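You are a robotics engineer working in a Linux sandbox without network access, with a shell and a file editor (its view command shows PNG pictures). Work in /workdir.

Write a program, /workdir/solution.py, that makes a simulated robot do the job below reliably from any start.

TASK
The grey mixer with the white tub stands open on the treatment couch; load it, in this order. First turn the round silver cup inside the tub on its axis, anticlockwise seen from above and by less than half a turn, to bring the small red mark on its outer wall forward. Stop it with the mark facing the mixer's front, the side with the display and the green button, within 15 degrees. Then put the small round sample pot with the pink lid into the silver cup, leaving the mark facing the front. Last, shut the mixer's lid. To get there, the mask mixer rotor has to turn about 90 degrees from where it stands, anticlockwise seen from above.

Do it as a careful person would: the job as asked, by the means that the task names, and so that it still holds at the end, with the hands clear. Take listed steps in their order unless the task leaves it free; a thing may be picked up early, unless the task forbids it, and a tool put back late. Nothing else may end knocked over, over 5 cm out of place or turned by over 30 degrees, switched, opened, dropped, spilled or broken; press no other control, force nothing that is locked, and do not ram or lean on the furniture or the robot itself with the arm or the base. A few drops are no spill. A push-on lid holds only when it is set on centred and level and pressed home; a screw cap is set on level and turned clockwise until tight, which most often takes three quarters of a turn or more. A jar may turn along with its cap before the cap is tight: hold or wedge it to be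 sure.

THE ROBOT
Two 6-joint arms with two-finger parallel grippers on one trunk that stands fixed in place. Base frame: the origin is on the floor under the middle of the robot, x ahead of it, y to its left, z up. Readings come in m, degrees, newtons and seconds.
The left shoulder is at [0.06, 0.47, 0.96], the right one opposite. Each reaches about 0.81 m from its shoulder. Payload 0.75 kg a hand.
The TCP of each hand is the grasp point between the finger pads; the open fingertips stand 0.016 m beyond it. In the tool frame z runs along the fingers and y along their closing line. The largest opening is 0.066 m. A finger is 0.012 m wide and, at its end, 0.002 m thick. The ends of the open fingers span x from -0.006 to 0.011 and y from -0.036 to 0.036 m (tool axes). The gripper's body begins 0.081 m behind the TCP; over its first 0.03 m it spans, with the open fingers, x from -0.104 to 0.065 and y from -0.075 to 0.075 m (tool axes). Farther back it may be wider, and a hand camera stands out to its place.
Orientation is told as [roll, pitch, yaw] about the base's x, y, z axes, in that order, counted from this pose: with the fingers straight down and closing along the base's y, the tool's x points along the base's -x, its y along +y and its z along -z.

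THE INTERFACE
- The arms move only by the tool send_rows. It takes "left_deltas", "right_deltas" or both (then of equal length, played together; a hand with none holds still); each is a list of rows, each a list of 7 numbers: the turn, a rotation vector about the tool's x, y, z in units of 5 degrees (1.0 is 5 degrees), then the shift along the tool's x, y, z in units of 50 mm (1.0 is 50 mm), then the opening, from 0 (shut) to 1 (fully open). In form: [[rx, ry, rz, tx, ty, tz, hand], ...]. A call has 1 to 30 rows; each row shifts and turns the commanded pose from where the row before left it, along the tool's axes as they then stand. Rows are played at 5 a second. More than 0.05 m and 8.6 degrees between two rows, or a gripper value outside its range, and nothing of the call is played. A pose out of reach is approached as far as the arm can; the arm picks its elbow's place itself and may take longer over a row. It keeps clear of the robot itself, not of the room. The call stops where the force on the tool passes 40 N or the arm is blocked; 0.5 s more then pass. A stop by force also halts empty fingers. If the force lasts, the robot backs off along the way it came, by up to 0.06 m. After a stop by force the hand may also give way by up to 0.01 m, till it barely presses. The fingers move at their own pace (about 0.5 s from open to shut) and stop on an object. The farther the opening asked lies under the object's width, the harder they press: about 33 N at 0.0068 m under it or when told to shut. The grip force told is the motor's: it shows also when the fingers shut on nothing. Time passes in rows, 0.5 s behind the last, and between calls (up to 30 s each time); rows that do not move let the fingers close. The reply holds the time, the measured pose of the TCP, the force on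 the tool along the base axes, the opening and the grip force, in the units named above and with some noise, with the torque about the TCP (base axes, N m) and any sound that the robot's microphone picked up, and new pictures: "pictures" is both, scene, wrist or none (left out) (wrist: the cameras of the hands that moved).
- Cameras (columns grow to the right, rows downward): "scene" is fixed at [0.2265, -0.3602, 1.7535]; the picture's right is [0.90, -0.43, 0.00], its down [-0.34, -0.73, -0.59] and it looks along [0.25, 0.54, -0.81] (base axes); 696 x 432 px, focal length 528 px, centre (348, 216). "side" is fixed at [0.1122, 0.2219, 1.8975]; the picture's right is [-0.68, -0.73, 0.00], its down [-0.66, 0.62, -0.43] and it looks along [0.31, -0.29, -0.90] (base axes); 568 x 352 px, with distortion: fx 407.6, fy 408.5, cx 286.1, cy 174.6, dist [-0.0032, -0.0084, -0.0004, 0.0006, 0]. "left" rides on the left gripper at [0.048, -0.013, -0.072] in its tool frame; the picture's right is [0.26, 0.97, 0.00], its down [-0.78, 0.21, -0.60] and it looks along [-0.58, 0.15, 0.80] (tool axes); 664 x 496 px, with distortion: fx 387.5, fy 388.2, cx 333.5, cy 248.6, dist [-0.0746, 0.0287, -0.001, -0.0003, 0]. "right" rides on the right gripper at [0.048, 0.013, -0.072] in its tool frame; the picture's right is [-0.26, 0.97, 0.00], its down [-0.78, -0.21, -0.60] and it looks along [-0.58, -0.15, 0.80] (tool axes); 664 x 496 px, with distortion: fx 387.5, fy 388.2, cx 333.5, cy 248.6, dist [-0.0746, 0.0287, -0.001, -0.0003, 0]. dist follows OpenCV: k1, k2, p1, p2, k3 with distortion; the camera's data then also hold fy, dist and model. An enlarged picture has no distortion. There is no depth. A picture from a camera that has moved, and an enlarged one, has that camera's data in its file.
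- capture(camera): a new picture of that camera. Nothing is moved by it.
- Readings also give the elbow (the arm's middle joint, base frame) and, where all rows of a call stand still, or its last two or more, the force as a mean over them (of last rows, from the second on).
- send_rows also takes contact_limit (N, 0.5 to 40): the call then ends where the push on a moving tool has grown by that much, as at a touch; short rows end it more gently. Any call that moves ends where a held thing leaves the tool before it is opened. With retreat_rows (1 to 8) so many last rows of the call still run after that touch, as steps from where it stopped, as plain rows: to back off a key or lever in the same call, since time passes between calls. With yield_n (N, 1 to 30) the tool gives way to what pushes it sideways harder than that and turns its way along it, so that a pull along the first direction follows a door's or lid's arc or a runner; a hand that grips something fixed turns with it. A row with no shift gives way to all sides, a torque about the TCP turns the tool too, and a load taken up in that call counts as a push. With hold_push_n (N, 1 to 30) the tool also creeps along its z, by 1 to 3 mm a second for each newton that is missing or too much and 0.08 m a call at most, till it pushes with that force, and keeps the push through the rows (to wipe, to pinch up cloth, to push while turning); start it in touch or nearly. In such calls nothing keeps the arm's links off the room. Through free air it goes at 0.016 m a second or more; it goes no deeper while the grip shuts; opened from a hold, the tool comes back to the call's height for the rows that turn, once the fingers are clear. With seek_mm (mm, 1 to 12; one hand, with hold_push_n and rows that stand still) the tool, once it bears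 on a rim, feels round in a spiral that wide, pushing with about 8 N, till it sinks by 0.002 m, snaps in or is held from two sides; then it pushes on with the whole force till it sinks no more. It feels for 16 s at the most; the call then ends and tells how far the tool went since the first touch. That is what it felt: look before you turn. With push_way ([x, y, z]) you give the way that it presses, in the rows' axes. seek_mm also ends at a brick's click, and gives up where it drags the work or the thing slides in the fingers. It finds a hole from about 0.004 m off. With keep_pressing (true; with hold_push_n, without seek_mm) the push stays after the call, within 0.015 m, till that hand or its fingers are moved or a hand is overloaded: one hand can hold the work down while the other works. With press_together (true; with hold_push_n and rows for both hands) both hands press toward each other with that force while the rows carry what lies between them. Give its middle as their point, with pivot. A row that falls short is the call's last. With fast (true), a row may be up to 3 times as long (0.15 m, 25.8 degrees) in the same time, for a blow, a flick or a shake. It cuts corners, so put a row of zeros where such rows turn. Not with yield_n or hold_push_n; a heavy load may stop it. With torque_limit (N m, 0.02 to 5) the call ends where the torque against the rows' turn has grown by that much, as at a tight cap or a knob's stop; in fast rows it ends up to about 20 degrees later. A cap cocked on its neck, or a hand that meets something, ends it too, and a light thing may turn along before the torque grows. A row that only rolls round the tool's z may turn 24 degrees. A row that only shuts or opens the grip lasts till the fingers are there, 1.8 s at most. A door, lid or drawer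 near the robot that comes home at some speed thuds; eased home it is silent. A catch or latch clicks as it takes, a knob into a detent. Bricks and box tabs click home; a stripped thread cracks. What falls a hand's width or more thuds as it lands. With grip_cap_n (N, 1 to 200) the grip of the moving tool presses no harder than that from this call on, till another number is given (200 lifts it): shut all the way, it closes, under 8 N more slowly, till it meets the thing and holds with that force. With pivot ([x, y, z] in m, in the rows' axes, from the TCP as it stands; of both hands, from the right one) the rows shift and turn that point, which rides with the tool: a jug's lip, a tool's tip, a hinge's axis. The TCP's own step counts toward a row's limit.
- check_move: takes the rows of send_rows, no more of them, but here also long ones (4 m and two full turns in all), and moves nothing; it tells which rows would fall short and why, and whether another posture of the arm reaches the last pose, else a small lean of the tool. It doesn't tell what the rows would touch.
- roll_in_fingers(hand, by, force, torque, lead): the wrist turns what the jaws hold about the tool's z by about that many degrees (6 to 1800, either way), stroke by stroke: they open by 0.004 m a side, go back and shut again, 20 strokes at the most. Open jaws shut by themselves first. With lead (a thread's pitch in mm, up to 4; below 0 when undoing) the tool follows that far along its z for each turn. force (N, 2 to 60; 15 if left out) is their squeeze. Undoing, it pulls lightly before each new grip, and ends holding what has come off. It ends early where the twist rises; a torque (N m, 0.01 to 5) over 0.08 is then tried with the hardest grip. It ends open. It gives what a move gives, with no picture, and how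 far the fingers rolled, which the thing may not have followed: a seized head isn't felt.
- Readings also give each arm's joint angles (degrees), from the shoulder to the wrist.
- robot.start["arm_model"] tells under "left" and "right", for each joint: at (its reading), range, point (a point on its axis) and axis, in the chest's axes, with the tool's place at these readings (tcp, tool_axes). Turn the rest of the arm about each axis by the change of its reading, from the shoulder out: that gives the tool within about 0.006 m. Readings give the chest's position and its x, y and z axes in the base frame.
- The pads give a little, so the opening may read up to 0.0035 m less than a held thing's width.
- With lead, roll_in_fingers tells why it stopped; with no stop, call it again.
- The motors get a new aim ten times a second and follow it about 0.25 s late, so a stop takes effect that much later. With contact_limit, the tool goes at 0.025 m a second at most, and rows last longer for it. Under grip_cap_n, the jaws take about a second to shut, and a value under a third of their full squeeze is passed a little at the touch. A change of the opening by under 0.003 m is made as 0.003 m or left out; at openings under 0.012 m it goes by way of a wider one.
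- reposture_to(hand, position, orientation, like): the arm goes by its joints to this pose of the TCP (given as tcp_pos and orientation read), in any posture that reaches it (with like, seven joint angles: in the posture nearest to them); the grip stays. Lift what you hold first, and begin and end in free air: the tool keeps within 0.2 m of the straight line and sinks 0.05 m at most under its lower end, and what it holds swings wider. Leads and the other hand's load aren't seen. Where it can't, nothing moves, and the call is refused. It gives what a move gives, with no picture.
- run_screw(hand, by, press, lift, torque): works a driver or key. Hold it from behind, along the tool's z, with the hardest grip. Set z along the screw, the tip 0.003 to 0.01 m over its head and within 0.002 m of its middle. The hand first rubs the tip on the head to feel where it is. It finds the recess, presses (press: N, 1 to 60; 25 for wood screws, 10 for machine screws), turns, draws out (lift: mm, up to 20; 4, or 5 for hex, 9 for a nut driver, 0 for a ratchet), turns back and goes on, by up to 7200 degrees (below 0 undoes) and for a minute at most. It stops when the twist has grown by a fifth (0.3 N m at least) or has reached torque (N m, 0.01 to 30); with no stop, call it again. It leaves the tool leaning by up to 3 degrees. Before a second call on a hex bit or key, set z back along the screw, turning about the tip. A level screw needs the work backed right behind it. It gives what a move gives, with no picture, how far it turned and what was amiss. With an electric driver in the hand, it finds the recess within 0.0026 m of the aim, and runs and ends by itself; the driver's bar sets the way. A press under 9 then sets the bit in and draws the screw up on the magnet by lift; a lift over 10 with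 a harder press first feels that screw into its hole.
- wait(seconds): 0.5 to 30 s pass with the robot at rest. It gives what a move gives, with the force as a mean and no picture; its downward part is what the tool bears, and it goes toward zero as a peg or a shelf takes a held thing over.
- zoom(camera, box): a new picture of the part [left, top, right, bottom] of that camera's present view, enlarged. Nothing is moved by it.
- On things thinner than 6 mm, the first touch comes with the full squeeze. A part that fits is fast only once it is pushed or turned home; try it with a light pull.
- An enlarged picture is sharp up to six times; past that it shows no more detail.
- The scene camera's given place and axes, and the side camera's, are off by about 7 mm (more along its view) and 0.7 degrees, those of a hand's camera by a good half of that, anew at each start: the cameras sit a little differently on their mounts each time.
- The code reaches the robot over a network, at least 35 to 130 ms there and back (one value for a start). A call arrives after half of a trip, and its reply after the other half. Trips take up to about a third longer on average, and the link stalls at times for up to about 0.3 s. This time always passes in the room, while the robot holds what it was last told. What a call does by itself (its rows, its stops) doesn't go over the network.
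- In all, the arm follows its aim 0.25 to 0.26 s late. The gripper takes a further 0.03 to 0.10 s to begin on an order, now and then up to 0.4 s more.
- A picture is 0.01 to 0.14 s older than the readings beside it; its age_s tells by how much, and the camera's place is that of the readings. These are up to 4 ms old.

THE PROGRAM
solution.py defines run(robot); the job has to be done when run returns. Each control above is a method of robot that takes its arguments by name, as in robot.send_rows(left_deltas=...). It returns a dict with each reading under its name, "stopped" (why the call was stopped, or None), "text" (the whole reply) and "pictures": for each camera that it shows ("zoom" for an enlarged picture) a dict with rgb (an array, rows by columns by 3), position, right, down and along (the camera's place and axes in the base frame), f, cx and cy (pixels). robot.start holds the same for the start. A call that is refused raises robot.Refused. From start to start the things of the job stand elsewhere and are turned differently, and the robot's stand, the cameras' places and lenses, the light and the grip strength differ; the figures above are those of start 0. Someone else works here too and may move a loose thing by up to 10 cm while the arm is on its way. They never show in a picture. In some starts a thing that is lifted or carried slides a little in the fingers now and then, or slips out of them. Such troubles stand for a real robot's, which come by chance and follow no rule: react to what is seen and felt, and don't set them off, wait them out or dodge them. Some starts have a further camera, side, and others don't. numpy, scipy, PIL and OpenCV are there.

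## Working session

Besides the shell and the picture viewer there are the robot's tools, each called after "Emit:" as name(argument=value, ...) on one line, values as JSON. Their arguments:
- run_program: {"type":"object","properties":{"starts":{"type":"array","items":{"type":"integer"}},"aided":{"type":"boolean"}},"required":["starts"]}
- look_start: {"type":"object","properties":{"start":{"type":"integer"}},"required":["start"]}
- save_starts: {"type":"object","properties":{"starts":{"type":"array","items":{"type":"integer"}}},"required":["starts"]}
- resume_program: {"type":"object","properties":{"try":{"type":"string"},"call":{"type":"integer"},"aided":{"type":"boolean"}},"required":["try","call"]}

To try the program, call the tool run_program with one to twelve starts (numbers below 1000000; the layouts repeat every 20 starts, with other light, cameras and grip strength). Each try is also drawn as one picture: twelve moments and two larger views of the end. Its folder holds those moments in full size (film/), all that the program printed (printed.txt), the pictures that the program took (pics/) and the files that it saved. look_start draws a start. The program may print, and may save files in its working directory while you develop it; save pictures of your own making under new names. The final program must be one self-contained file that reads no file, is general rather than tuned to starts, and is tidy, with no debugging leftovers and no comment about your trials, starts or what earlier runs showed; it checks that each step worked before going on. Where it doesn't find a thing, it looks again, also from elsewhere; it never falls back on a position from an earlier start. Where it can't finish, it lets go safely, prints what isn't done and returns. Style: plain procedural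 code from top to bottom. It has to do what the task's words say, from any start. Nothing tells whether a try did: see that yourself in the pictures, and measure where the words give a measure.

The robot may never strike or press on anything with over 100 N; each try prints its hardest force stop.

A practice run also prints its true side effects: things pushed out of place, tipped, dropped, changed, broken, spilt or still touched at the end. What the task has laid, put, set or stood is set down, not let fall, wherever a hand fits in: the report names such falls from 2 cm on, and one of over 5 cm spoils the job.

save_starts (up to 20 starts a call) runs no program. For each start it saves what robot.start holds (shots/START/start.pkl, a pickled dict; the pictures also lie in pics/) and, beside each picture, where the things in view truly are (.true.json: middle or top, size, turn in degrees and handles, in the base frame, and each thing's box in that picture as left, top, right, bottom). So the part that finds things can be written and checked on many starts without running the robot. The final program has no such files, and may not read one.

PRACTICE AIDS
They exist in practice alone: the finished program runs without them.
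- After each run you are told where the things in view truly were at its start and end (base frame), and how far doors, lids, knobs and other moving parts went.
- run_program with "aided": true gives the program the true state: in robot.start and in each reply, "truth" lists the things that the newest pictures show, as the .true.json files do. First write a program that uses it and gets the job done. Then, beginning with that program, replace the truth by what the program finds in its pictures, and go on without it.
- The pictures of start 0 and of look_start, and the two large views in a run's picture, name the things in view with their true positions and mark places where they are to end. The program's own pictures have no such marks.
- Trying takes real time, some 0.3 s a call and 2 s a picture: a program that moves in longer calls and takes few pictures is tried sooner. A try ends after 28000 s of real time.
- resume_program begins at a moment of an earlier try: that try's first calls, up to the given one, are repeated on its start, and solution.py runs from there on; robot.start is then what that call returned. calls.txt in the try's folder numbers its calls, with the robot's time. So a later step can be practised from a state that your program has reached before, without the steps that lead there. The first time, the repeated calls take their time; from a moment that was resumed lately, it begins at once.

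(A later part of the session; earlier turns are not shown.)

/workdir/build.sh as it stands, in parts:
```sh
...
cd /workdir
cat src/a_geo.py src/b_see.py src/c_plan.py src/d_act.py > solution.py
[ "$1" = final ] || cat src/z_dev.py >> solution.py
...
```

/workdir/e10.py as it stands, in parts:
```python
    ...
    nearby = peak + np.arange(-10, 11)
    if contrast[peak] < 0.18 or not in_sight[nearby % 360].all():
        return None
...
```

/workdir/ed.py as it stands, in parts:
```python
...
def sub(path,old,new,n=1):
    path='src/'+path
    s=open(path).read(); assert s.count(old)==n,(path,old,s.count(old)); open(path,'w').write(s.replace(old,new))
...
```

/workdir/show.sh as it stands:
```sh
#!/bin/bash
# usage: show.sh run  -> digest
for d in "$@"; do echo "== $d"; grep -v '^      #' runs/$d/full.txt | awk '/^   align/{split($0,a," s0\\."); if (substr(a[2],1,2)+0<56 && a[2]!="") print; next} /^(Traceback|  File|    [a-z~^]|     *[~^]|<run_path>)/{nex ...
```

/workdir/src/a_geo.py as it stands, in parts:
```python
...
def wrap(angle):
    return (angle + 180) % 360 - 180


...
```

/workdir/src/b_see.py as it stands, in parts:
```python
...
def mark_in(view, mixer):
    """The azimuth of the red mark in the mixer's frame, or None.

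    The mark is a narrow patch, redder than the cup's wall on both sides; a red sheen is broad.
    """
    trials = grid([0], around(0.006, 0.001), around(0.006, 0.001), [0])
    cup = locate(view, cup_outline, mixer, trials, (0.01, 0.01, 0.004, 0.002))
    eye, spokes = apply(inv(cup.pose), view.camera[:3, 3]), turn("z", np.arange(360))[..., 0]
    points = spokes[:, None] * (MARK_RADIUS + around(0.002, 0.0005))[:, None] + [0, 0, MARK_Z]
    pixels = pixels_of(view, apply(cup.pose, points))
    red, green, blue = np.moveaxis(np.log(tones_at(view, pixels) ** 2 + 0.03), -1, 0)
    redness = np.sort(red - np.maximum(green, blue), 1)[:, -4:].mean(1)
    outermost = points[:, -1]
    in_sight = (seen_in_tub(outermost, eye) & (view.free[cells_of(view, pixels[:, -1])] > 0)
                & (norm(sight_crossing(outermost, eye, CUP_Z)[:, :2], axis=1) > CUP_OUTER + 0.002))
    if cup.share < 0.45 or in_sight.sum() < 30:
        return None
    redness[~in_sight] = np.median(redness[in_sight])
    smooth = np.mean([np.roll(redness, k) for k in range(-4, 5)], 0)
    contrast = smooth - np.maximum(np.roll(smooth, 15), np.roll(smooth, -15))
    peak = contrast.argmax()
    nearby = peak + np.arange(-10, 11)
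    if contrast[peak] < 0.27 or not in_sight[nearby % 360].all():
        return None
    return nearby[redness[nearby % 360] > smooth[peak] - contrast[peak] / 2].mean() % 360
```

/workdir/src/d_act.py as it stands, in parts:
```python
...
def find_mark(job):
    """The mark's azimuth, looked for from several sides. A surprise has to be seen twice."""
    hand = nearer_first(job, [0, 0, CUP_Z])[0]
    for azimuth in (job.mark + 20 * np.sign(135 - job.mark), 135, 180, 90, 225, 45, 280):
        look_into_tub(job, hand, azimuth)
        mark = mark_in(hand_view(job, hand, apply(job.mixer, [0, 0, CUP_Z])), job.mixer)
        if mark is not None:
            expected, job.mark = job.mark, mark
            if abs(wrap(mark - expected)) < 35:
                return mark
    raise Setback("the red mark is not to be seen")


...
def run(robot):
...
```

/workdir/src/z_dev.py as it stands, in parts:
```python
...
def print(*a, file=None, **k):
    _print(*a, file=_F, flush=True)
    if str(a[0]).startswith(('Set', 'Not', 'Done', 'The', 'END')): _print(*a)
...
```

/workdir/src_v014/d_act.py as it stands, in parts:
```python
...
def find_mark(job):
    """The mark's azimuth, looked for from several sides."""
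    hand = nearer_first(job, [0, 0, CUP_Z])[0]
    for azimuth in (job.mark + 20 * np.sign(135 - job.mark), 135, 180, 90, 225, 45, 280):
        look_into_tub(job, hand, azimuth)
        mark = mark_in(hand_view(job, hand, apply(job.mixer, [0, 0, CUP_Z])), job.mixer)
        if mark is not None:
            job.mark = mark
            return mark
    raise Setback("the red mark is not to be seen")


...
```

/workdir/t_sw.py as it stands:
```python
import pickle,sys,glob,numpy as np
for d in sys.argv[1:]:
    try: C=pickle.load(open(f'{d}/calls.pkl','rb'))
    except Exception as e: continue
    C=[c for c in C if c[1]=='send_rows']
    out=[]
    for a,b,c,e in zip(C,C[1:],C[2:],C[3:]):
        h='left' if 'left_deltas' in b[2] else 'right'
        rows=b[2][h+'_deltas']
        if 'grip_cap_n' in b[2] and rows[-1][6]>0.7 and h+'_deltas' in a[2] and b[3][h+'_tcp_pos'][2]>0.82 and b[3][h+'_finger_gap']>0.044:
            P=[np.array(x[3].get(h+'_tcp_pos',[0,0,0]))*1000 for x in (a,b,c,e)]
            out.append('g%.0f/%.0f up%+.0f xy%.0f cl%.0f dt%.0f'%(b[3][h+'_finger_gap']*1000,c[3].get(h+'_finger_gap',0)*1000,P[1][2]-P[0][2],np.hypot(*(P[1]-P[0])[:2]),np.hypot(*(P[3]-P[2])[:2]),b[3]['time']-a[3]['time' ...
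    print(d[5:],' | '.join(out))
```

```bash
cd /workdir && cat > e11.py <<'E'
from ed import *
sub('b_see.py','contrast[peak] < 0.18','contrast[peak] < 0.27')
sub('d_act.py','''    """The mark's azimuth, looked for from several sides."""''','''    """The mark's azimuth, looked for from several sides. A surprise has to be seen twice."""''')
sub('d_act.py','''            job.mark = mark
            return mark
''','''            expected, job.mark = job.mark, mark
            if abs(wrap(mark - expected)) < 35:
                return mark
''')
E
python e11.py && ./build.sh && grep -n '#5[3-9] \|#6[0-9] \|#70 \|#12[4-9] \|#13[0-7] ' runs/021_start132/full.txt | cut -c1-190
```

```text
1318 solution.py
54:      #53 t92.0 r n5 [0.4922, -0.04, 0.8658] F [-20.2, -20.1, -0.8] g 0.0352 0.1 q [46, 51, 0, 46, -4, 70, -94] R 119.1 L 85.0 P [0.56, 0.211, 0.749]  
55:      #54 t93.0 r n2 [0.4906, -0.0406, 0.859] F [23.8, 25.8, -0.8] g 0.0352 0.1 q [46, 51, 0, 47, -4, 69, -94] R 119.1 L 85.0 P [0.56, 0.211, 0.749]  
56:      #55 t93.8 r n1 [0.4889, -0.0419, 0.8668] F [22.6, 23.9, -0.3] g 0.0352 0.1 q [46, 49, 0, 48, -4, 69, -94] R 119.1 L 85.0 P [0.56, 0.211, 0.749]  
57:   align #56 right near n40 s0.84 off [-2.4, 1.0, -0.1] tw [-1.0, 0.4, -1.5] jump [-0.3, 1.7, -0.1] lid 85 M [0.4862, -0.0471] [0.49, -0.05, 0.8] 85.0
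58:      #57 t95.8 r n5 [0.49, -0.0425, 0.8363] F [4.0, 5.3, 5.3] g 0.0352 0.1 q [46, 51, 0, 51, -3, 64, -94] R 119.1 L 85.0 P [0.56, 0.211, 0.749]  
59:      #58 t102.8 r n4 [0.4895, -0.0431, 0.8363] F [0.3, 1.2, 2.5] g 0.05 0.0 q [45, 51, 0, 51, -3, 64, -94] R 119.1 L 85.0 P [0.56, 0.211, 0.749]  
60:      #59 t106.0 r n13 [0.4869, -0.0438, 0.8374] F [-16.6, -14.3, 4.1] g 0.0512 0.1 q [43, 50, 0, 53, 5, 64, -138] R 158.0 L 85.0 P [0.56, 0.211, 0.749]  
61:      #60 t107.5 r n4 [0.486, -0.0439, 0.8339] F [-3.0, -3.2, 3.8] g 0.0352 0.1 q [43, 51, 0, 53, 5, 64, -138] R 158.1 L 85.0 P [0.56, 0.211, 0.749]  
62:      #61 t109.0 r n5 [0.4839, -0.0474, 0.8583] F [-2.5, -3.2, -8.9] g 0.0352 0.1 q [43, 48, 0, 52, 5, 67, -138] R 158.1 L 85.0 P [0.56, 0.211, 0.749]  
63:      #62 t109.9 r n1 [0.486, -0.0447, 0.8673] F [5.4, 4.5, -6.6] g 0.0352 0.1 q [43, 48, 0, 51, 5, 67, -138] R 158.1 L 85.0 P [0.56, 0.211, 0.749]  
64:      #63 t112.3 r n9 [0.4897, -0.0422, 0.8677] F [-21.2, -22.1, -2.2] g 0.0352 0.0 q [46, 49, 0, 49, -3, 68, -94] R 158.1 L 85.0 P [0.56, 0.211, 0.749]  
65:   align #64 right near n40 s0.83 off [-2.5, 1.1, 0.6] tw [-0.8, 0.4, -1.5] jump [-0.1, 0.1, 0.7] lid 85 M [0.4862, -0.0471] [0.49, -0.05, 0.8] 85.0
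66:      #65 t114.1 r n4 [0.4914, -0.0407, 0.8389] F [5.2, 6.3, 6.4] g 0.0352 0.0 q [46, 51, 0, 51, -4, 64, -94] R 158.1 L 85.0 P [0.56, 0.211, 0.749]  
67:      #66 t115.1 r n2 [0.488, -0.0444, 0.834] F [21.2, 22.4, -3.9] g 0.0352 0.1 q [46, 51, 0, 53, -4, 63, -93] R 158.1 L 85.0 P [0.56, 0.211, 0.749]  
68:      #67 t121.2 r n4 [0.4902, -0.0446, 0.8376] F [8.9, 6.4, -7.7] g 0.05 0.1 q [46, 50, 0, 53, -4, 63, -93] R 162.4 L 84.9 P [0.56, 0.211, 0.749]  
69:      #68 t122.8 r n13 [0.4907, -0.0444, 0.8379] F [-8.5, -9.1, -0.1] g 0.0504 0.0 q [45, 49, 0, 54, -3, 61, -99] R 167.1 L 84.9 P [0.56, 0.211, 0.749] stopped in row 4 (right hand): the 
83:      #69 t124.2 r n4 [0.4891, -0.0464, 0.8346] F [17.9, 18.9, 1.6] g 0.04 0.1 q [45, 49, 0, 55, -3, 61, -99] R 167.2 L 84.9 P [0.56, 0.211, 0.749]  stops so far: 1, the hardest at 40 N
84:      #70 t125.7 r n5 [0.4867, -0.0495, 0.8609] F [-2.2, -3.1, -9.0] g 0.04 0.0 q [45, 47, 0, 54, -3, 65, -99] R 167.2 L 84.9 P [0.56, 0.211, 0.749]  stops so far: 1, the hardest at 40 N
140:      #124 t228.0 r n2 [0.488, -0.0432, 0.8341] F [12.5, 13.0, 3.8] g 0.0352 0.1 q [46, 51, 0, 53, -4, 63, -93] R 110.6 L 84.9 P [0.56, 0.211, 0.749]  stops so far: 1, the hardest at 40 
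141:      #125 t228.9 r n2 [0.4892, -0.0446, 0.8351] F [-5.3, -5.2, -8.0] g 0.0352 0.0 q [45, 51, 0, 53, -4, 63, -93] R 110.6 L 84.9 P [0.56, 0.211, 0.749]  stops so far: 1, the hardest at 4
142:      #126 t235.1 r n4 [0.4906, -0.0442, 0.8368] F [9.2, 6.9, -7.7] g 0.0488 0.1 q [45, 50, 0, 53, -4, 63, -93] R 112.8 L 84.9 P [0.56, 0.211, 0.749]  stops so far: 1, the hardest at 40 
143:      #127 t238.3 r n13 [0.4887, -0.0439, 0.8375] F [-18.7, -16.5, 1.0] g 0.0496 0.1 q [43, 50, 0, 53, 5, 63, -139] R 153.2 L 84.9 P [0.56, 0.211, 0.749]  stops so far: 1, the hardest at
144:      #128 t239.8 r n4 [0.4879, -0.0432, 0.8371] F [-0.8, -1.3, 3.3] g 0.0348 0.1 q [43, 50, 0, 53, 6, 63, -139] R 153.5 L 84.9 P [0.56, 0.211, 0.749]  stops so far: 1, the hardest at 40
145:      #129 t241.2 r n4 [0.4843, -0.0454, 0.8648] F [1.4, 1.4, -8.0] g 0.0348 0.0 q [43, 48, 0, 52, 5, 67, -139] R 153.5 L 84.9 P [0.56, 0.211, 0.749]  stops so far: 1, the hardest at 40 
146:      #130 t243.3 r n8 [0.4887, -0.0428, 0.8676] F [-20.8, -22.9, -0.9] g 0.0348 0.0 q [46, 49, 0, 50, -3, 68, -93] R 153.5 L 84.9 P [0.56, 0.211, 0.749]  stops so far: 1, the hardest at
147:   align #131 right near n38 s0.83 off [-0.9, 0.2, 0.4] tw [-0.9, 0.2, -1.4] jump [-0.1, -0.3, 0.3] lid 85 M [0.4879, -0.0479] [0.49, -0.05, 0.8] 84.9
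148:      #132 t245.4 r n5 [0.4915, -0.0442, 0.8367] F [5.3, 5.5, 6.0] g 0.0348 0.1 q [45, 51, 0, 51, -4, 64, -93] R 153.5 L 84.9 P [0.56, 0.211, 0.749]  stops so far: 1, the hardest at 40 N
149:      #133 t246.3 r n2 [0.4887, -0.0428, 0.8346] F [16.3, 17.8, -5.1] g 0.0348 0.0 q [46, 51, 0, 52, -4, 64, -93] R 153.5 L 84.9 P [0.56, 0.211, 0.749]  stops so far: 1, the hardest at 4
150:      #134 t252.5 r n4 [0.4897, -0.0428, 0.8367] F [16.5, 14.7, -6.0] g 0.0488 0.0 q [46, 50, 0, 53, -4, 63, -93] R 155.3 L 84.9 P [0.56, 0.211, 0.749]  stops so far: 1, the hardest at 4
151:      #135 t253.9 r n13 [0.4896, -0.0429, 0.8371] F [-12.6, -12.3, -0.3] g 0.0496 0.1 q [45, 50, 0, 54, -2, 61, -102] R 163.5 L 84.9 P [0.56, 0.211, 0.749] stopped in row 5 (right hand):
165:      #136 t255.5 r n4 [0.4897, -0.0436, 0.8381] F [-14.3, -15.9, -1.7] g 0.0396 0.0 q [45, 50, 0, 54, -2, 62, -101] R 163.3 L 84.9 P [0.56, 0.211, 0.749]  stops so far: 2, the hardest a
166:      #137 t257.0 r n5 [0.489, -0.0447, 0.8631] F [-0.3, 0.1, -8.3] g 0.0396 0.0 q [45, 48, 0, 52, -2, 66, -101] R 163.3 L 84.9 P [0.56, 0.211, 0.749]  stops so far: 2, the hardest at 40
```

Emit:
run_program(starts=[200,202,203,204,205,206,207,208,210,211,212,214], aided=true)

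```text
start 200: the program did not end by itself; ended at 12 s after 5 calls; force stops 0; side effects: none; picture: runs/022_start200/film.png
truly, at the start (base frame, m): mask mixer rotor middle [0.44, -0.1, 0.813], turned to 180.0 degrees (shut 0.0, open 360.0); sample pot of cream middle [0.486, 0.178, 0.749], turned 166.0 degrees; mask mixer rotor cup top [0.44, -0.1, 0.802], turned 90.0 degrees; mask mixer lid middle [0.518, -0.1, 0.98], turned to 85.0 degrees (shut 0.0, open 100.0); mask mixer start button middle [0.314, -0.148, 0.785], slid to -0.0 (shut 0.0, open 0.003); mask mixer middle [0.413, -0.1, 0.815], turned -90.0 degrees
truly, at the end (base frame, m): mask mixer rotor middle [0.44, -0.1, 0.813], turned to 180.0 degrees (shut 0.0, open 360.0); sample pot of cream middle [0.486, 0.178, 0.749], turned 166.0 degrees; mask mixer rotor cup top [0.44, -0.1, 0.802], turned 90.0 degrees; mask mixer lid middle [0.518, -0.1, 0.98], turned to 85.0 degrees (shut 0.0, open 100.0); mask mixer middle [0.413, -0.1, 0.815], turned -90.0 degrees; mask mixer start button middle [0.314, -0.148, 0.785], slid to -0.0 (shut 0.0, open 0.003); mask mixer cord middle [0.525, -0.132, 0.754]; mask mixer plug middle [0.57, -0.142, 0.765], turned -95.0 degrees; pair of eye shields middle [0.535, -0.32, 0.748], turned -90.0 degrees
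truly, parts that move: mask mixer rotor turns from 0 (shut) to 360 (open) degrees: 180 at the start, 180 to 180 on the way, 180 at the end; mask mixer lid turns from 0 (shut) to 100 (open) degrees: 85 at the start, 85 to 85 on the way, 85 at the end; mask mixer start button slides from 0 (shut) to 3 (open) mm: -0 at the start, -0 to -0 on the way, -0 at the end

start 202: the program did not end by itself; ended at 11 s after 5 calls; force stops 0; side effects: none; picture: runs/022_start202/film.png
truly, at the start (base frame, m): mask mixer rotor middle [0.39, -0.15, 0.813], turned to 180.0 degrees (shut 0.0, open 360.0); sample pot of cream middle [0.387, 0.066, 0.749], turned 32.0 degrees; mask mixer rotor cup top [0.39, -0.15, 0.802], turned 90.0 degrees; mask mixer lid middle [0.468, -0.15, 0.98], turned to 85.0 degrees (shut 0.0, open 100.0); mask mixer start button middle [0.264, -0.198, 0.785], slid to -0.0 (shut 0.0, open 0.003); mask mixer middle [0.362, -0.15, 0.815], turned -90.0 degrees
truly, at the end (base frame, m): mask mixer rotor middle [0.39, -0.15, 0.813], turned to 180.0 degrees (shut 0.0, open 360.0); sample pot of cream middle [0.387, 0.066, 0.749], turned 32.0 degrees; mask mixer rotor cup top [0.39, -0.15, 0.802], turned 90.0 degrees; mask mixer lid middle [0.468, -0.15, 0.98], turned to 85.0 degrees (shut 0.0, open 100.0); mask mixer middle [0.362, -0.15, 0.815], turned -90.0 degrees; mask mixer start button middle [0.264, -0.198, 0.785], slid to -0.0 (shut 0.0, open 0.003); mask mixer cord middle [0.475, -0.182, 0.754]; mask mixer plug middle [0.52, -0.192, 0.765], turned -95.0 degrees; pair of eye shields middle [0.312, -0.37, 0.748], turned -90.0 degrees
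truly, parts that move: mask mixer rotor turns from 0 (shut) to 360 (open) degrees: 180 at the start, 180 to 180 on the way, 180 at the end; mask mixer lid turns from 0 (shut) to 100 (open) degrees: 85 at the start, 85 to 85 on the way, 85 at the end; mask mixer start button slides from 0 (shut) to 3 (open) mm: -0 at the start, -0 to -0 on the way, -0 at the end

start 203: the program ran to its end; ended at 185 s after 83 calls; force stops 0; side effects: none; picture: runs/022_start203/film.png
truly, at the start (base frame, m): mask mixer rotor middle [0.44, -0.15, 0.813], turned to 180.0 degrees (shut 0.0, open 360.0); sample pot of cream middle [0.356, 0.058, 0.749], turned -121.0 degrees; mask mixer rotor cup top [0.44, -0.15, 0.802], turned 90.0 degrees; mask mixer lid middle [0.518, -0.15, 0.98], turned to 85.0 degrees (shut 0.0, open 100.0); mask mixer start button middle [0.314, -0.198, 0.785], slid to -0.0 (shut 0.0, open 0.003); mask mixer middle [0.412, -0.15, 0.815], turned -90.0 degrees
truly, at the end (base frame, m): mask mixer rotor middle [0.44, -0.15, 0.813], turned to 274.8 degrees (shut 0.0, open 360.0); sample pot of cream middle [0.441, -0.151, 0.812], turned 148.0 degrees; mask mixer rotor cup top [0.44, -0.15, 0.802], turned -175.0 degrees; mask mixer lid middle [0.438, -0.15, 0.898], turned to -0.0 degrees (shut 0.0, open 100.0)
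truly, parts that move: mask mixer rotor turns from 0 (shut) to 360 (open) degrees: 180 at the start, 179.1 to 275 on the way, 274.8 at the end; mask mixer lid turns from 0 (shut) to 100 (open) degrees: 85 at the start, -0 to 85 on the way, -0 at the end; mask mixer start button slides from 0 (shut) to 3 (open) mm: -0 at the start, -0 to -0 on the way, -0 at the end
Done.
END t=185 calls=83 cpu=31

start 204: the program did not end by itself; ended at 11 s after 5 calls; force stops 0; side effects: none; picture: runs/022_start204/film.png
truly, at the start (base frame, m): mask mixer rotor middle [0.44, -0.15, 0.813], turned to 180.0 degrees (shut 0.0, open 360.0); sample pot of cream middle [0.459, 0.116, 0.749], turned -57.0 degrees; mask mixer rotor cup top [0.44, -0.15, 0.802], turned 90.0 degrees; mask mixer lid middle [0.518, -0.15, 0.98], turned to 85.0 degrees (shut 0.0, open 100.0); mask mixer start button middle [0.314, -0.198, 0.785], slid to -0.0 (shut 0.0, open 0.003); mask mixer middle [0.413, -0.15, 0.815], turned -90.0 degrees
truly, at the end (base frame, m): mask mixer rotor middle [0.44, -0.15, 0.813], turned to 180.0 degrees (shut 0.0, open 360.0); sample pot of cream middle [0.459, 0.116, 0.749], turned -57.0 degrees; mask mixer rotor cup top [0.44, -0.15, 0.802], turned 90.0 degrees; mask mixer lid middle [0.518, -0.15, 0.98], turned to 85.0 degrees (shut 0.0, open 100.0); mask mixer middle [0.413, -0.15, 0.815], turned -90.0 degrees; mask mixer start button middle [0.314, -0.198, 0.785], slid to -0.0 (shut 0.0, open 0.003); mask mixer cord middle [0.525, -0.182, 0.754]; mask mixer plug middle [0.57, -0.192, 0.765], turned -95.0 degrees; pair of eye shields middle [0.385, -0.37, 0.748], turned -90.0 degrees
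truly, parts that move: mask mixer rotor turns from 0 (shut) to 360 (open) degrees: 180 at the start, 180 to 180 on the way, 180 at the end; mask mixer lid turns from 0 (shut) to 100 (open) degrees: 85 at the start, 85 to 85 on the way, 85 at the end; mask mixer start button slides from 0 (shut) to 3 (open) mm: -0 at the start, -0 to -0 on the way, -0 at the end

start 205: the program ran to its end; ended at 202 s after 96 calls; force stops 0; side effects: none; picture: runs/022_start205/film.png
truly, at the start (base frame, m): mask mixer rotor middle [0.49, -0.05, 0.813], turned to 180.0 degrees (shut 0.0, open 360.0); sample pot of cream middle [0.475, 0.09, 0.749], turned 26.0 degrees; mask mixer rotor cup top [0.49, -0.05, 0.802], turned 90.0 degrees; mask mixer lid middle [0.568, -0.05, 0.98], turned to 85.0 degrees (shut 0.0, open 100.0); mask mixer start button middle [0.364, -0.098, 0.785], slid to -0.0 (shut 0.0, open 0.003)
truly, at the end (base frame, m): mask mixer rotor middle [0.49, -0.05, 0.813], turned to 273.2 degrees (shut 0.0, open 360.0); sample pot of cream middle [0.5, -0.063, 0.812], turned 29.0 degrees; mask mixer rotor cup top [0.49, -0.05, 0.802], turned -177.0 degrees; mask mixer lid middle [0.488, -0.05, 0.898], turned to -0.0 degrees (shut 0.0, open 100.0)
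truly, parts that move: mask mixer rotor turns from 0 (shut) to 360 (open) degrees: 180 at the start, 180 to 273.3 on the way, 273.2 at the end; mask mixer lid turns from 0 (shut) to 100 (open) degrees: 85 at the start, -0 to 85 on the way, -0 at the end; mask mixer start button slides from 0 (shut) to 3 (open) mm: -0 at the start, -0 to -0 on the way, -0 at the end
Done.
END t=202 calls=96 cpu=37

start 206: the program ran to its end; ended at 239 s after 123 calls; force stops 0; side effects: none; picture: runs/022_start206/film.png
truly, at the start (base frame, m): mask mixer rotor middle [0.44, -0.1, 0.813], turned to 180.0 degrees (shut 0.0, open 360.0); sample pot of cream middle [0.412, 0.104, 0.749], turned -5.0 degrees; mask mixer rotor cup top [0.44, -0.1, 0.802], turned 90.0 degrees; mask mixer lid middle [0.518, -0.1, 0.98], turned to 85.0 degrees (shut 0.0, open 100.0); mask mixer start button middle [0.314, -0.148, 0.785], slid to -0.0 (shut 0.0, open 0.003); mask mixer middle [0.412, -0.1, 0.815], turned -90.0 degrees
truly, at the end (base frame, m): mask mixer rotor middle [0.44, -0.1, 0.813], turned to 274.6 degrees (shut 0.0, open 360.0); sample pot of cream middle [0.444, -0.101, 0.812], turned -65.0 degrees; mask mixer rotor cup top [0.44, -0.1, 0.802], turned -175.0 degrees; mask mixer lid middle [0.438, -0.1, 0.898], turned to -0.0 degrees (shut 0.0, open 100.0)
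truly, parts that move: mask mixer rotor turns from 0 (shut) to 360 (open) degrees: 180 at the start, 180 to 274.7 on the way, 274.6 at the end; mask mixer lid turns from 0 (shut) to 100 (open) degrees: 85 at the start, -0 to 85 on the way, -0 at the end; mask mixer start button slides from 0 (shut) to 3 (open) mm: -0 at the start, -0 to -0 on the way, -0 at the end
Done.
END t=239 calls=123 cpu=44

start 207: the program ran to its end; ended at 217 s after 102 calls; force stops 0; side effects: none; picture: runs/022_start207/film.png
truly, at the start (base frame, m): mask mixer rotor middle [0.39, -0.15, 0.813], turned to 180.0 degrees (shut 0.0, open 360.0); sample pot of cream middle [0.409, 0.12, 0.749], turned -76.0 degrees; mask mixer rotor cup top [0.39, -0.15, 0.802], turned 90.0 degrees; mask mixer lid middle [0.468, -0.15, 0.98], turned to 85.0 degrees (shut 0.0, open 100.0); mask mixer start button middle [0.264, -0.198, 0.785], slid to -0.0 (shut 0.0, open 0.003); mask mixer middle [0.362, -0.15, 0.815], turned -90.0 degrees
truly, at the end (base frame, m): mask mixer rotor middle [0.39, -0.15, 0.813], turned to 271.2 degrees (shut 0.0, open 360.0); sample pot of cream middle [0.392, -0.154, 0.812], turned -165.0 degrees; mask mixer rotor cup top [0.39, -0.15, 0.802], turned -179.0 degrees; mask mixer lid middle [0.388, -0.15, 0.898], turned to -0.0 degrees (shut 0.0, open 100.0)
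truly, parts that move: mask mixer rotor turns from 0 (shut) to 360 (open) degrees: 180 at the start, 180 to 271.2 on the way, 271.2 at the end; mask mixer lid turns from 0 (shut) to 100 (open) degrees: 85 at the start, -0 to 85 on the way, -0 at the end; mask mixer start button slides from 0 (shut) to 3 (open) mm: -0 at the start, -0 to -0 on the way, -0 at the end
Done.
END t=217 calls=102 cpu=42

start 208: the program ran to its end; ended at 224 s after 109 calls; force stops 0; side effects: none; picture: runs/022_start208/film.png
truly, at the start (base frame, m): mask mixer rotor middle [0.44, -0.1, 0.813], turned to 180.0 degrees (shut 0.0, open 360.0); sample pot of cream middle [0.469, 0.127, 0.749], turned 109.0 degrees; mask mixer rotor cup top [0.44, -0.1, 0.802], turned 90.0 degrees; mask mixer lid middle [0.518, -0.1, 0.98], turned to 85.0 degrees (shut 0.0, open 100.0); mask mixer start button middle [0.314, -0.148, 0.785], slid to -0.0 (shut 0.0, open 0.003); mask mixer middle [0.412, -0.1, 0.815], turned -90.0 degrees
truly, at the end (base frame, m): mask mixer rotor middle [0.44, -0.1, 0.813], turned to 279.5 degrees (shut 0.0, open 360.0); sample pot of cream middle [0.443, -0.101, 0.812], turned 56.0 degrees; mask mixer rotor cup top [0.44, -0.1, 0.802], turned -171.0 degrees; mask mixer lid middle [0.438, -0.1, 0.898], turned to -0.0 degrees (shut 0.0, open 100.0)
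truly, parts that move: mask mixer rotor turns from 0 (shut) to 360 (open) degrees: 180 at the start, 180 to 280.2 on the way, 279.5 at the end; mask mixer lid turns from 0 (shut) to 100 (open) degrees: 85 at the start, -0 to 85 on the way, -0 at the end; mask mixer start button slides from 0 (shut) to 3 (open) mm: -0 at the start, -0 to -0 on the way, -0 at the end
Done.
END t=224 calls=109 cpu=39

start 210: the program ran to its end; ended at 200 s after 88 calls; force stops 0; side effects: none; picture: runs/022_start210/film.png
truly, at the start (base frame, m): mask mixer rotor middle [0.347, 0.276, 0.813], turned to 180.0 degrees (shut 0.0, open 360.0); sample pot of cream middle [0.267, 0.376, 0.749], turned -112.0 degrees; mask mixer rotor cup top [0.347, 0.276, 0.802], turned 135.0 degrees; mask mixer lid middle [0.402, 0.331, 0.98], turned to 85.0 degrees (shut 0.0, open 100.0); mask mixer middle [0.327, 0.256, 0.815], turned -45.0 degrees; mask mixer start button middle [0.291, 0.153, 0.785], slid to -0.0 (shut 0.0, open 0.003)
truly, at the end (base frame, m): mask mixer rotor middle [0.347, 0.276, 0.813], turned to 262.8 degrees (shut 0.0, open 360.0); sample pot of cream middle [0.354, 0.272, 0.812], turned -44.0 degrees; mask mixer rotor cup top [0.347, 0.276, 0.802], turned -142.0 degrees; mask mixer lid middle [0.345, 0.274, 0.898], turned to -0.0 degrees (shut 0.0, open 100.0); mask mixer middle [0.327, 0.256, 0.815], turned -45.0 degrees
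truly, parts that move: mask mixer rotor turns from 0 (shut) to 360 (open) degrees: 180 at the start, 180 to 269.3 on the way, 262.8 at the end; mask mixer lid turns from 0 (shut) to 100 (open) degrees: 85 at the start, -0 to 85 on the way, -0 at the end; mask mixer start button slides from 0 (shut) to 3 (open) mm: -0 at the start, -0 to -0 on the way, -0 at the end
Setback (put the sample pot into the cup): the left hand does not get to its goal
Done.
END t=200 calls=88 cpu=41

start 211: the program ran to its end; ended at 241 s after 117 calls; force stops 0; side effects: none; picture: runs/022_start211/film.png
truly, at the start (base frame, m): mask mixer rotor middle [0.44, -0.1, 0.813], turned to 180.0 degrees (shut 0.0, open 360.0); sample pot of cream middle [0.372, 0.014, 0.749], turned 10.0 degrees; mask mixer rotor cup top [0.44, -0.1, 0.802], turned 90.0 degrees; mask mixer lid middle [0.518, -0.1, 0.98], turned to 85.0 degrees (shut 0.0, open 100.0); mask mixer start button middle [0.314, -0.148, 0.785], slid to -0.0 (shut 0.0, open 0.003); mask mixer middle [0.413, -0.1, 0.815], turned -90.0 degrees
truly, at the end (base frame, m): mask mixer rotor middle [0.44, -0.1, 0.813], turned to 269.7 degrees (shut 0.0, open 360.0); sample pot of cream middle [0.442, -0.103, 0.812], turned -180.0 degrees; mask mixer rotor cup top [0.44, -0.1, 0.802], turned 180.0 degrees; mask mixer lid middle [0.438, -0.1, 0.898], turned to -0.0 degrees (shut 0.0, open 100.0)
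truly, parts that move: mask mixer rotor turns from 0 (shut) to 360 (open) degrees: 180 at the start, 180 to 281.4 on the way, 269.7 at the end; mask mixer lid turns from 0 (shut) to 100 (open) degrees: 85 at the start, -0 to 85 on the way, -0 at the end; mask mixer start button slides from 0 (shut) to 3 (open) mm: -0 at the start, -0 to -0 on the way, -0 at the end
Done.
END t=241 calls=117 cpu=42

start 212: the program ran to its end; ended at 191 s after 91 calls; force stops 0; side effects: none; picture: runs/022_start212/film.png
truly, at the start (base frame, m): mask mixer rotor middle [0.49, -0.05, 0.813], turned to 180.0 degrees (shut 0.0, open 360.0); sample pot of cream middle [0.56, 0.211, 0.749], turned -63.0 degrees; mask mixer rotor cup top [0.49, -0.05, 0.802], turned 90.0 degrees; mask mixer lid middle [0.568, -0.05, 0.98], turned to 85.0 degrees (shut 0.0, open 100.0)
truly, at the end (base frame, m): mask mixer rotor middle [0.49, -0.05, 0.813], turned to 272.0 degrees (shut 0.0, open 360.0); sample pot of cream middle [0.493, -0.059, 0.812], turned -25.0 degrees; mask mixer rotor cup top [0.49, -0.05, 0.802], turned -178.0 degrees; mask mixer lid middle [0.488, -0.05, 0.898], turned to -0.0 degrees (shut 0.0, open 100.0)
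truly, parts that move: mask mixer rotor turns from 0 (shut) to 360 (open) degrees: 180 at the start, 180 to 274.8 on the way, 272 at the end; mask mixer lid turns from 0 (shut) to 100 (open) degrees: 85 at the start, -0 to 85 on the way, -0 at the end; mask mixer start button slides from 0 (shut) to 3 (open) mm: -0 at the start, -0 to -0 on the way, -0 at the end
Done.
END t=191 calls=91 cpu=32

start 214: the program ran to its end; ended at 243 s after 109 calls; force stops 0; side effects: none; picture: runs/022_start214/film.png
truly, at the start (base frame, m): mask mixer rotor middle [0.49, -0.15, 0.813], turned to 180.0 degrees (shut 0.0, open 360.0); sample pot of cream middle [0.48, 0.13, 0.749], turned 61.0 degrees; mask mixer rotor cup top [0.49, -0.15, 0.802], turned 90.0 degrees; mask mixer lid middle [0.568, -0.15, 0.98], turned to 85.0 degrees (shut 0.0, open 100.0); mask mixer start button middle [0.364, -0.198, 0.785], slid to -0.0 (shut 0.0, open 0.003)
truly, at the end (base frame, m): mask mixer rotor middle [0.49, -0.15, 0.813], turned to 271.2 degrees (shut 0.0, open 360.0); sample pot of cream middle [0.489, -0.152, 0.812], turned 150.0 degrees; mask mixer rotor cup top [0.49, -0.15, 0.802], turned -179.0 degrees; mask mixer lid middle [0.488, -0.15, 0.898], turned to -0.0 degrees (shut 0.0, open 100.0)
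truly, parts that move: mask mixer rotor turns from 0 (shut) to 360 (open) degrees: 180 at the start, 180 to 271.2 on the way, 271.2 at the end; mask mixer lid turns from 0 (shut) to 100 (open) degrees: 85 at the start, -0 to 85 on the way, -0 at the end; mask mixer start button slides from 0 (shut) to 3 (open) mm: -0 at the start, -0 to -0 on the way, -0 at the end
Done.
END t=243 calls=109 cpu=36
```

```bash
cd /workdir; for s in 200 202 204; do echo == $s; ls runs/022_start$s | tr '\n' ' '; cat runs/022_start$s/printed.txt; cat runs/022_start$s/full.txt | cut -c1-200; cat runs/022_start$s/calls.txt; done; free -m; df -h /workdir /tmp; du -sh runs; cat /sys/fs/cgroup/memory.max /sys/fs/cgroup/memory.events /sys/fs/cgroup/memory.peak 2>/dev/null
```

```text
== 200
calls.txt film film.png full.txt o004_align.jpg o005_mark.jpg pics printed.txt solution.py MIXER [ 0.447 -0.094] yaw 0.1 [0.44, -0.1, 0.8] ['0.97', '0.99']
      #3 t11.3 r n18 [0.4149, -0.0229, 1.0312] F [-13.2, -20.5, -6.3] g 0.0661 0.0 q [57, 35, 0, 45, -16, 84, 159] R 180.0 L 85.0 P [0.486, 0.178, 0.749]  
   align #4 right far n110 s0.75 off [0.0, 0.0, 0.9] tw [0.5, 2.1, 1.1] jump [0.0, 0.0, 0.9] lid 85 M [0.4391, -0.0932] [0.44, -0.1, 0.8] 85.0
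MARK #5 91.0 true 90.0
1 0.6 s capture
2 0.7 s capture
3 11.3 s send_rows
4 11.4 s capture
5 12.4 s zoom
== 202
calls.txt film film.png full.txt o004_align.jpg o005_mark.jpg pics printed.txt solution.py MIXER [ 0.391 -0.151] yaw 0.2 [0.39, -0.15, 0.8] ['0.97', '0.94']
      #3 t10.0 r n12 [0.3619, -0.0779, 1.0394] F [-6.5, -10.1, -1.2] g 0.0659 0.1 q [53, 20, 0, 66, -2, 83, 127] R 180.0 L 85.0 P [0.387, 0.066, 0.749]  
   align #4 right far n128 s0.74 off [0.0, 0.0, 1.8] tw [1.6, 2.1, -0.6] jump [0.0, 0.0, 1.8] lid 85 M [0.3909, -0.1473] [0.39, -0.15, 0.8] 85.0
MARK #5 90.5 true 90.0
1 0.5 s capture
2 0.6 s capture
3 10.0 s send_rows
4 10.1 s capture
5 11.0 s zoom
== 204
calls.txt film film.png full.txt o004_align.jpg o005_mark.jpg pics printed.txt solution.py MIXER [ 0.44  -0.141] yaw -0.7 [0.44, -0.15, 0.8] ['0.97', '0.92']
      #3 t10.3 r n14 [0.4062, -0.0731, 1.0356] F [-8.9, -11.7, -3.8] g 0.066 0.0 q [52, 25, 0, 60, -8, 80, 141] R 180.0 L 85.0 P [0.459, 0.116, 0.749]  
   align #4 right far n110 s0.73 off [0.0, 0.0, 2.1] tw [3.5, 3.0, 0.3] jump [0.0, 0.0, 2.1] lid 85 M [0.4413, -0.1489] [0.44, -0.15, 0.8] 85.0
MARK #5 90.5 true 90.0
1 0.5 s capture
2 0.6 s capture
3 10.3 s send_rows
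4 10.4 s capture
5 11.3 s zoom
               total        used        free      shared  buff/cache   available
Mem:            3984         334        3524          13         348        3649
Swap:              0           0           0
Filesystem      Size  Used Avail Use% Mounted on
/dev/vda        252G  5.3G   76G   7% /
/dev/vda        252G  5.3G   76G   7% /
3.3G	runs
```

```bash
cd /workdir && ./show.sh 022_start210 022_start208 022_start211; python t_sw.py runs/022_*3 runs/022_*20[5-8] runs/022_*21?
```

```text
== 022_start210
MIXER [0.349 0.281] yaw 45.3 [0.347, 0.276, 0.8] ['0.99', '0.92']
MARK #6 90.5 true 90.0
SWING left 1.4 2 44.8 lean  4@ 128 hd 178 cl 11 b113 r  98 z0.838
MARK #28 179.0 true 179.3
POT #30 [0.2754, 0.3783, 0.7385] [0.267, 0.376, 0.749] 0 ['46/0.96p', '45/0.93p', '19/0.40', '17/0.36']
CARRY left 8.8 lean 20@  70 hd  70 cl  5 b145 r -29 z0.762 -> lean 15@ 120 hd 120 cl  9 b121 r 147 z0.829 None
POT #32 [0.271, 0.3833, 0.746] [0.267, 0.376, 0.749] 0 ['40/0.82p']
POT #35 [0.2682, 0.3839, 0.7433] [0.267, 0.376, 0.749] 0 ['38/0.79p']
Setback (put the sample pot into the cup): the left hand does not get to its goal
POT #47 [0.2648, 0.3727, 0.7345] [0.267, 0.376, 0.749] 0 ['42/0.89p', '22/0.46', '21/0.45', '21/0.43']
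CARRY left 8.5 lean 20@  50 hd  50 cl  6 b142 r -29 z0.758 -> lean 15@ 120 hd 120 cl  9 b121 r 145 z0.829 None
POT #52 [0.2678, 0.3817, 0.7419] [0.267, 0.376, 0.749] 0 ['36/0.75p']
POT #56 [0.2668, 0.3819, 0.7415] [0.267, 0.376, 0.749] 0 ['34/0.71p']
     reach miss [-4.0, 2.0, -5.4] 7.0
POT #74 [0.3525, 0.2694, 0.7983] [0.354, 0.272, 0.812] 0 ['45/0.93p']
MARK #76 172.5 true 172.8
LID
Done.
END t=200 calls=88 cpu=41
#84 t184.9 l n7 [0.2745, 0.2835, 0.921] F [-3.1, 4.6, -3.6] g 0.0 26.1 q [38, -19, 0, 140, 5, 37, 51] R 262.8 L -0.0 P [0.354, 0.272, 0.812] stopped in row 5 (left hand): the force on the tool changed by as much as was asked; the commanded pose now lies 
== 022_start208
MIXER [ 0.437 -0.097] yaw -0.7 [0.44, -0.1, 0.8] ['0.97', '0.98']
MARK #5 90.5 true 90.0
SWING right 1.4 2 44.8 lean  4@ 188 hd 138 cl  7 b 61 r -90 z0.838
MARK #35 181.5 true 181.7
POT #40 [0.4678, 0.1358, 0.736] [0.469, 0.127, 0.749] 0 ['43/0.89p', '42/0.88p', '25/0.51', '24/0.51']
CARRY left 8.2 lean  0@ 180 hd 360 cl 72 b 56 r -41 z0.759 -> lean  0@ 180 hd  60 cl 27 b 67 r-115 z0.763 [0.35777408 0.06959789 0.74      ]
POT #43 [0.469, 0.1371, 0.7421] [0.469, 0.127, 0.749] 0 ['38/0.79p']
POT #46 [0.4693, 0.1374, 0.7425] [0.469, 0.127, 0.749] 0 ['34/0.70p']
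POT #62 [0.3565, 0.0708, 0.7384] [0.358, 0.061, 0.749] 0 ['41/0.85p', '26/0.54', '23/0.48', '15/0.61']
CARRY right 2.9 lean 10@ 250 hd 250 cl 15 b 44 r 168 z0.762 -> lean  5@ 140 hd 140 cl 12 b 61 r -93 z0.826 None
POT #68 [0.3616, 0.07, 0.7432] [0.358, 0.061, 0.749] 0 ['39/0.81p']
POT #72 [0.3603, 0.0709, 0.7428] [0.358, 0.061, 0.749] 0 ['40/0.84p']
POT #93 [0.4389, -0.092, 0.7991] [0.443, -0.101, 0.812] 0 ['45/0.94p']
MARK #95 189.5 true 189.5
LID
     reach miss [-0.6, -4.9, -5.2] 7.1
Done.
END t=224 calls=109 cpu=39
#105 t208.9 r n7 [0.3986, -0.1499, 0.9198] F [3.4, 1.1, 2.2] g 0.0 26.1 q [35, 15, 0, 100, 25, 50, 20] R 279.5 L -0.0 P [0.443, -0.101, 0.812] stopped in row 4 (right hand): the force on the tool changed by as much as was asked; the commanded pose now li
== 022_start211
MIXER [ 0.455 -0.1  ] yaw -0.7 [0.44, -0.1, 0.8] ['0.99', '0.95']
MARK #5 90.5 true 90.0
SWING right 1.4 2 44.8 lean  4@ 188 hd 138 cl  7 b 60 r -93 z0.838
MARK #29 180.5 true 180.8
POT #34 [0.3721, 0.0149, 0.7324] [0.372, 0.014, 0.749] 0 ['41/0.85p', '18/0.52', '19/0.46', '14/0.53']
CARRY left 10.1 lean 25@ 110 hd 110 cl 19 b 81 r-156 z0.755 -> lean 25@  30 hd  30 cl 25 b 61 r -65 z0.763 [0.36070808 0.05595573 0.74      ]
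POT #37 [0.3699, 0.0069, 0.7435] [0.372, 0.014, 0.749] 0 ['33/0.70p']
POT #41 [0.3705, 0.0075, 0.7454] [0.372, 0.014, 0.749] 0 ['39/0.80p']
POT #59 [0.3664, 0.0525, 0.7346] [0.362, 0.057, 0.749] 0 ['39/0.81p', '24/0.50', '24/0.50', '12/0.57']
CARRY right 5.5 lean 10@ 250 hd 250 cl  7 b 41 r 167 z0.758 -> lean  5@ 150 hd 150 cl 12 b 59 r-103 z0.826 None
POT #64 [0.3604, 0.0597, 0.745] [0.362, 0.057, 0.749] 0 ['44/0.92p']
POT #68 [0.3613, 0.0587, 0.7452] [0.362, 0.057, 0.749] 0 ['41/0.85p']
     reach miss [-1.5, -2.5, -8.1] 8.6
POT #88 [0.4421, -0.1074, 0.7997] [0.443, -0.103, 0.812] 0 ['45/0.93p']
MARK #90 191.0 true 191.39999999999998
SWING right 3.6 1 -11.0 lean  4@ 170 hd 186 cl 13 b 60 r-140 z0.841
MARK #106 179.5 true 179.7
LID
Done.
END t=241 calls=117 cpu=42
#113 t226.4 r n7 [0.4055, -0.1695, 0.9216] F [-11.1, -7.2, -3.5] g 0.0 25.7 q [33, 16, 0, 96, 21, 57, 24] R 269.7 L -0.0 P [0.442, -0.103, 0.812] stopped in row 3 (right hand): the force on the tool changed by as much as was asked; the commanded pose now
022_start203 g53/54 up-1 xy1 cl2 dt6 | g51/51 up+0 xy3 cl1 dt6
022_start205 g47/48 up+1 xy1 cl1 dt6 | g50/50 up+1 xy2 cl1 dt7 | g50/50 up+1 xy0 cl1 dt6
022_start206 g55/55 up+1 xy1 cl0 dt6 | g54/54 up+1 xy0 cl1 dt6
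022_start207 g54/55 up+1 xy2 cl1 dt6 | g51/51 up+1 xy2 cl3 dt6
022_start208 g53/54 up-1 xy1 cl0 dt6 | g51/52 up+1 xy1 cl1 dt6
022_start210 g51/51 up-1 xy1 cl0 dt6 | g54/55 up-1 xy1 cl1 dt6
022_start211 g53/54 up-0 xy1 cl2 dt6 | g52/52 up-0 xy0 cl2 dt7 | g56/56 up+1 xy1 cl0 dt6
022_start212 g51/52 up+4 xy1 cl1 dt6 | g47/48 up+0 xy2 cl1 dt7 | g50/51 up+1 xy1 cl1 dt6
022_start214 g54/54 up+1 xy2 cl2 dt7 | g52/53 up+0 xy1 cl3 dt7
```

```bash
cd /workdir && (dmesg 2>/dev/null | grep -i 'oom\|killed' | tail -8); cat t_st.py; OMP_NUM_THREADS=1 python - <<'E'
import resource,subprocess,time
t=time.time(); print(subprocess.run('python t_st.py 2',shell=True,capture_output=True,text=True).stdout)
print('peak MB',resource.getrusage(resource.RUSAGE_CHILDREN).ru_maxrss/1024,time.time()-t)
E
```

```text
from tplan import *
for i in map(int,sys.argv[1:]):
  for d in (0,.012) if i in (1,9,5) else (0,):
    s,job,foot=mk(i);t=time.time()
    job.mixer[:2,3]+=d*unit(job.mixer[:2,3]-job.arms['left' if i==1 else 'right'].shoulder[:2])
    st={h:plan_stroke(job,h,90) for h in HANDS};h=min(st,key=lambda h:st[h].cost)
    print(i,d,'turn',h[0],'%.1f'%st[h].cost,st[h].count,'%.4f'%st[h].spread,desc(job,h,st[h].first,.055),[round(float(st[k].cost),1) for k in HANDS],'%.1fs'%(time.time()-t))
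2 0 turn r 1.4 2 0.0601 lean  4@ 188 hd 137 cl  9 b 82 r -90 z0.838 [inf, 1.4] 2.8s

peak MB 969.9140625 3.2615582942962646
```

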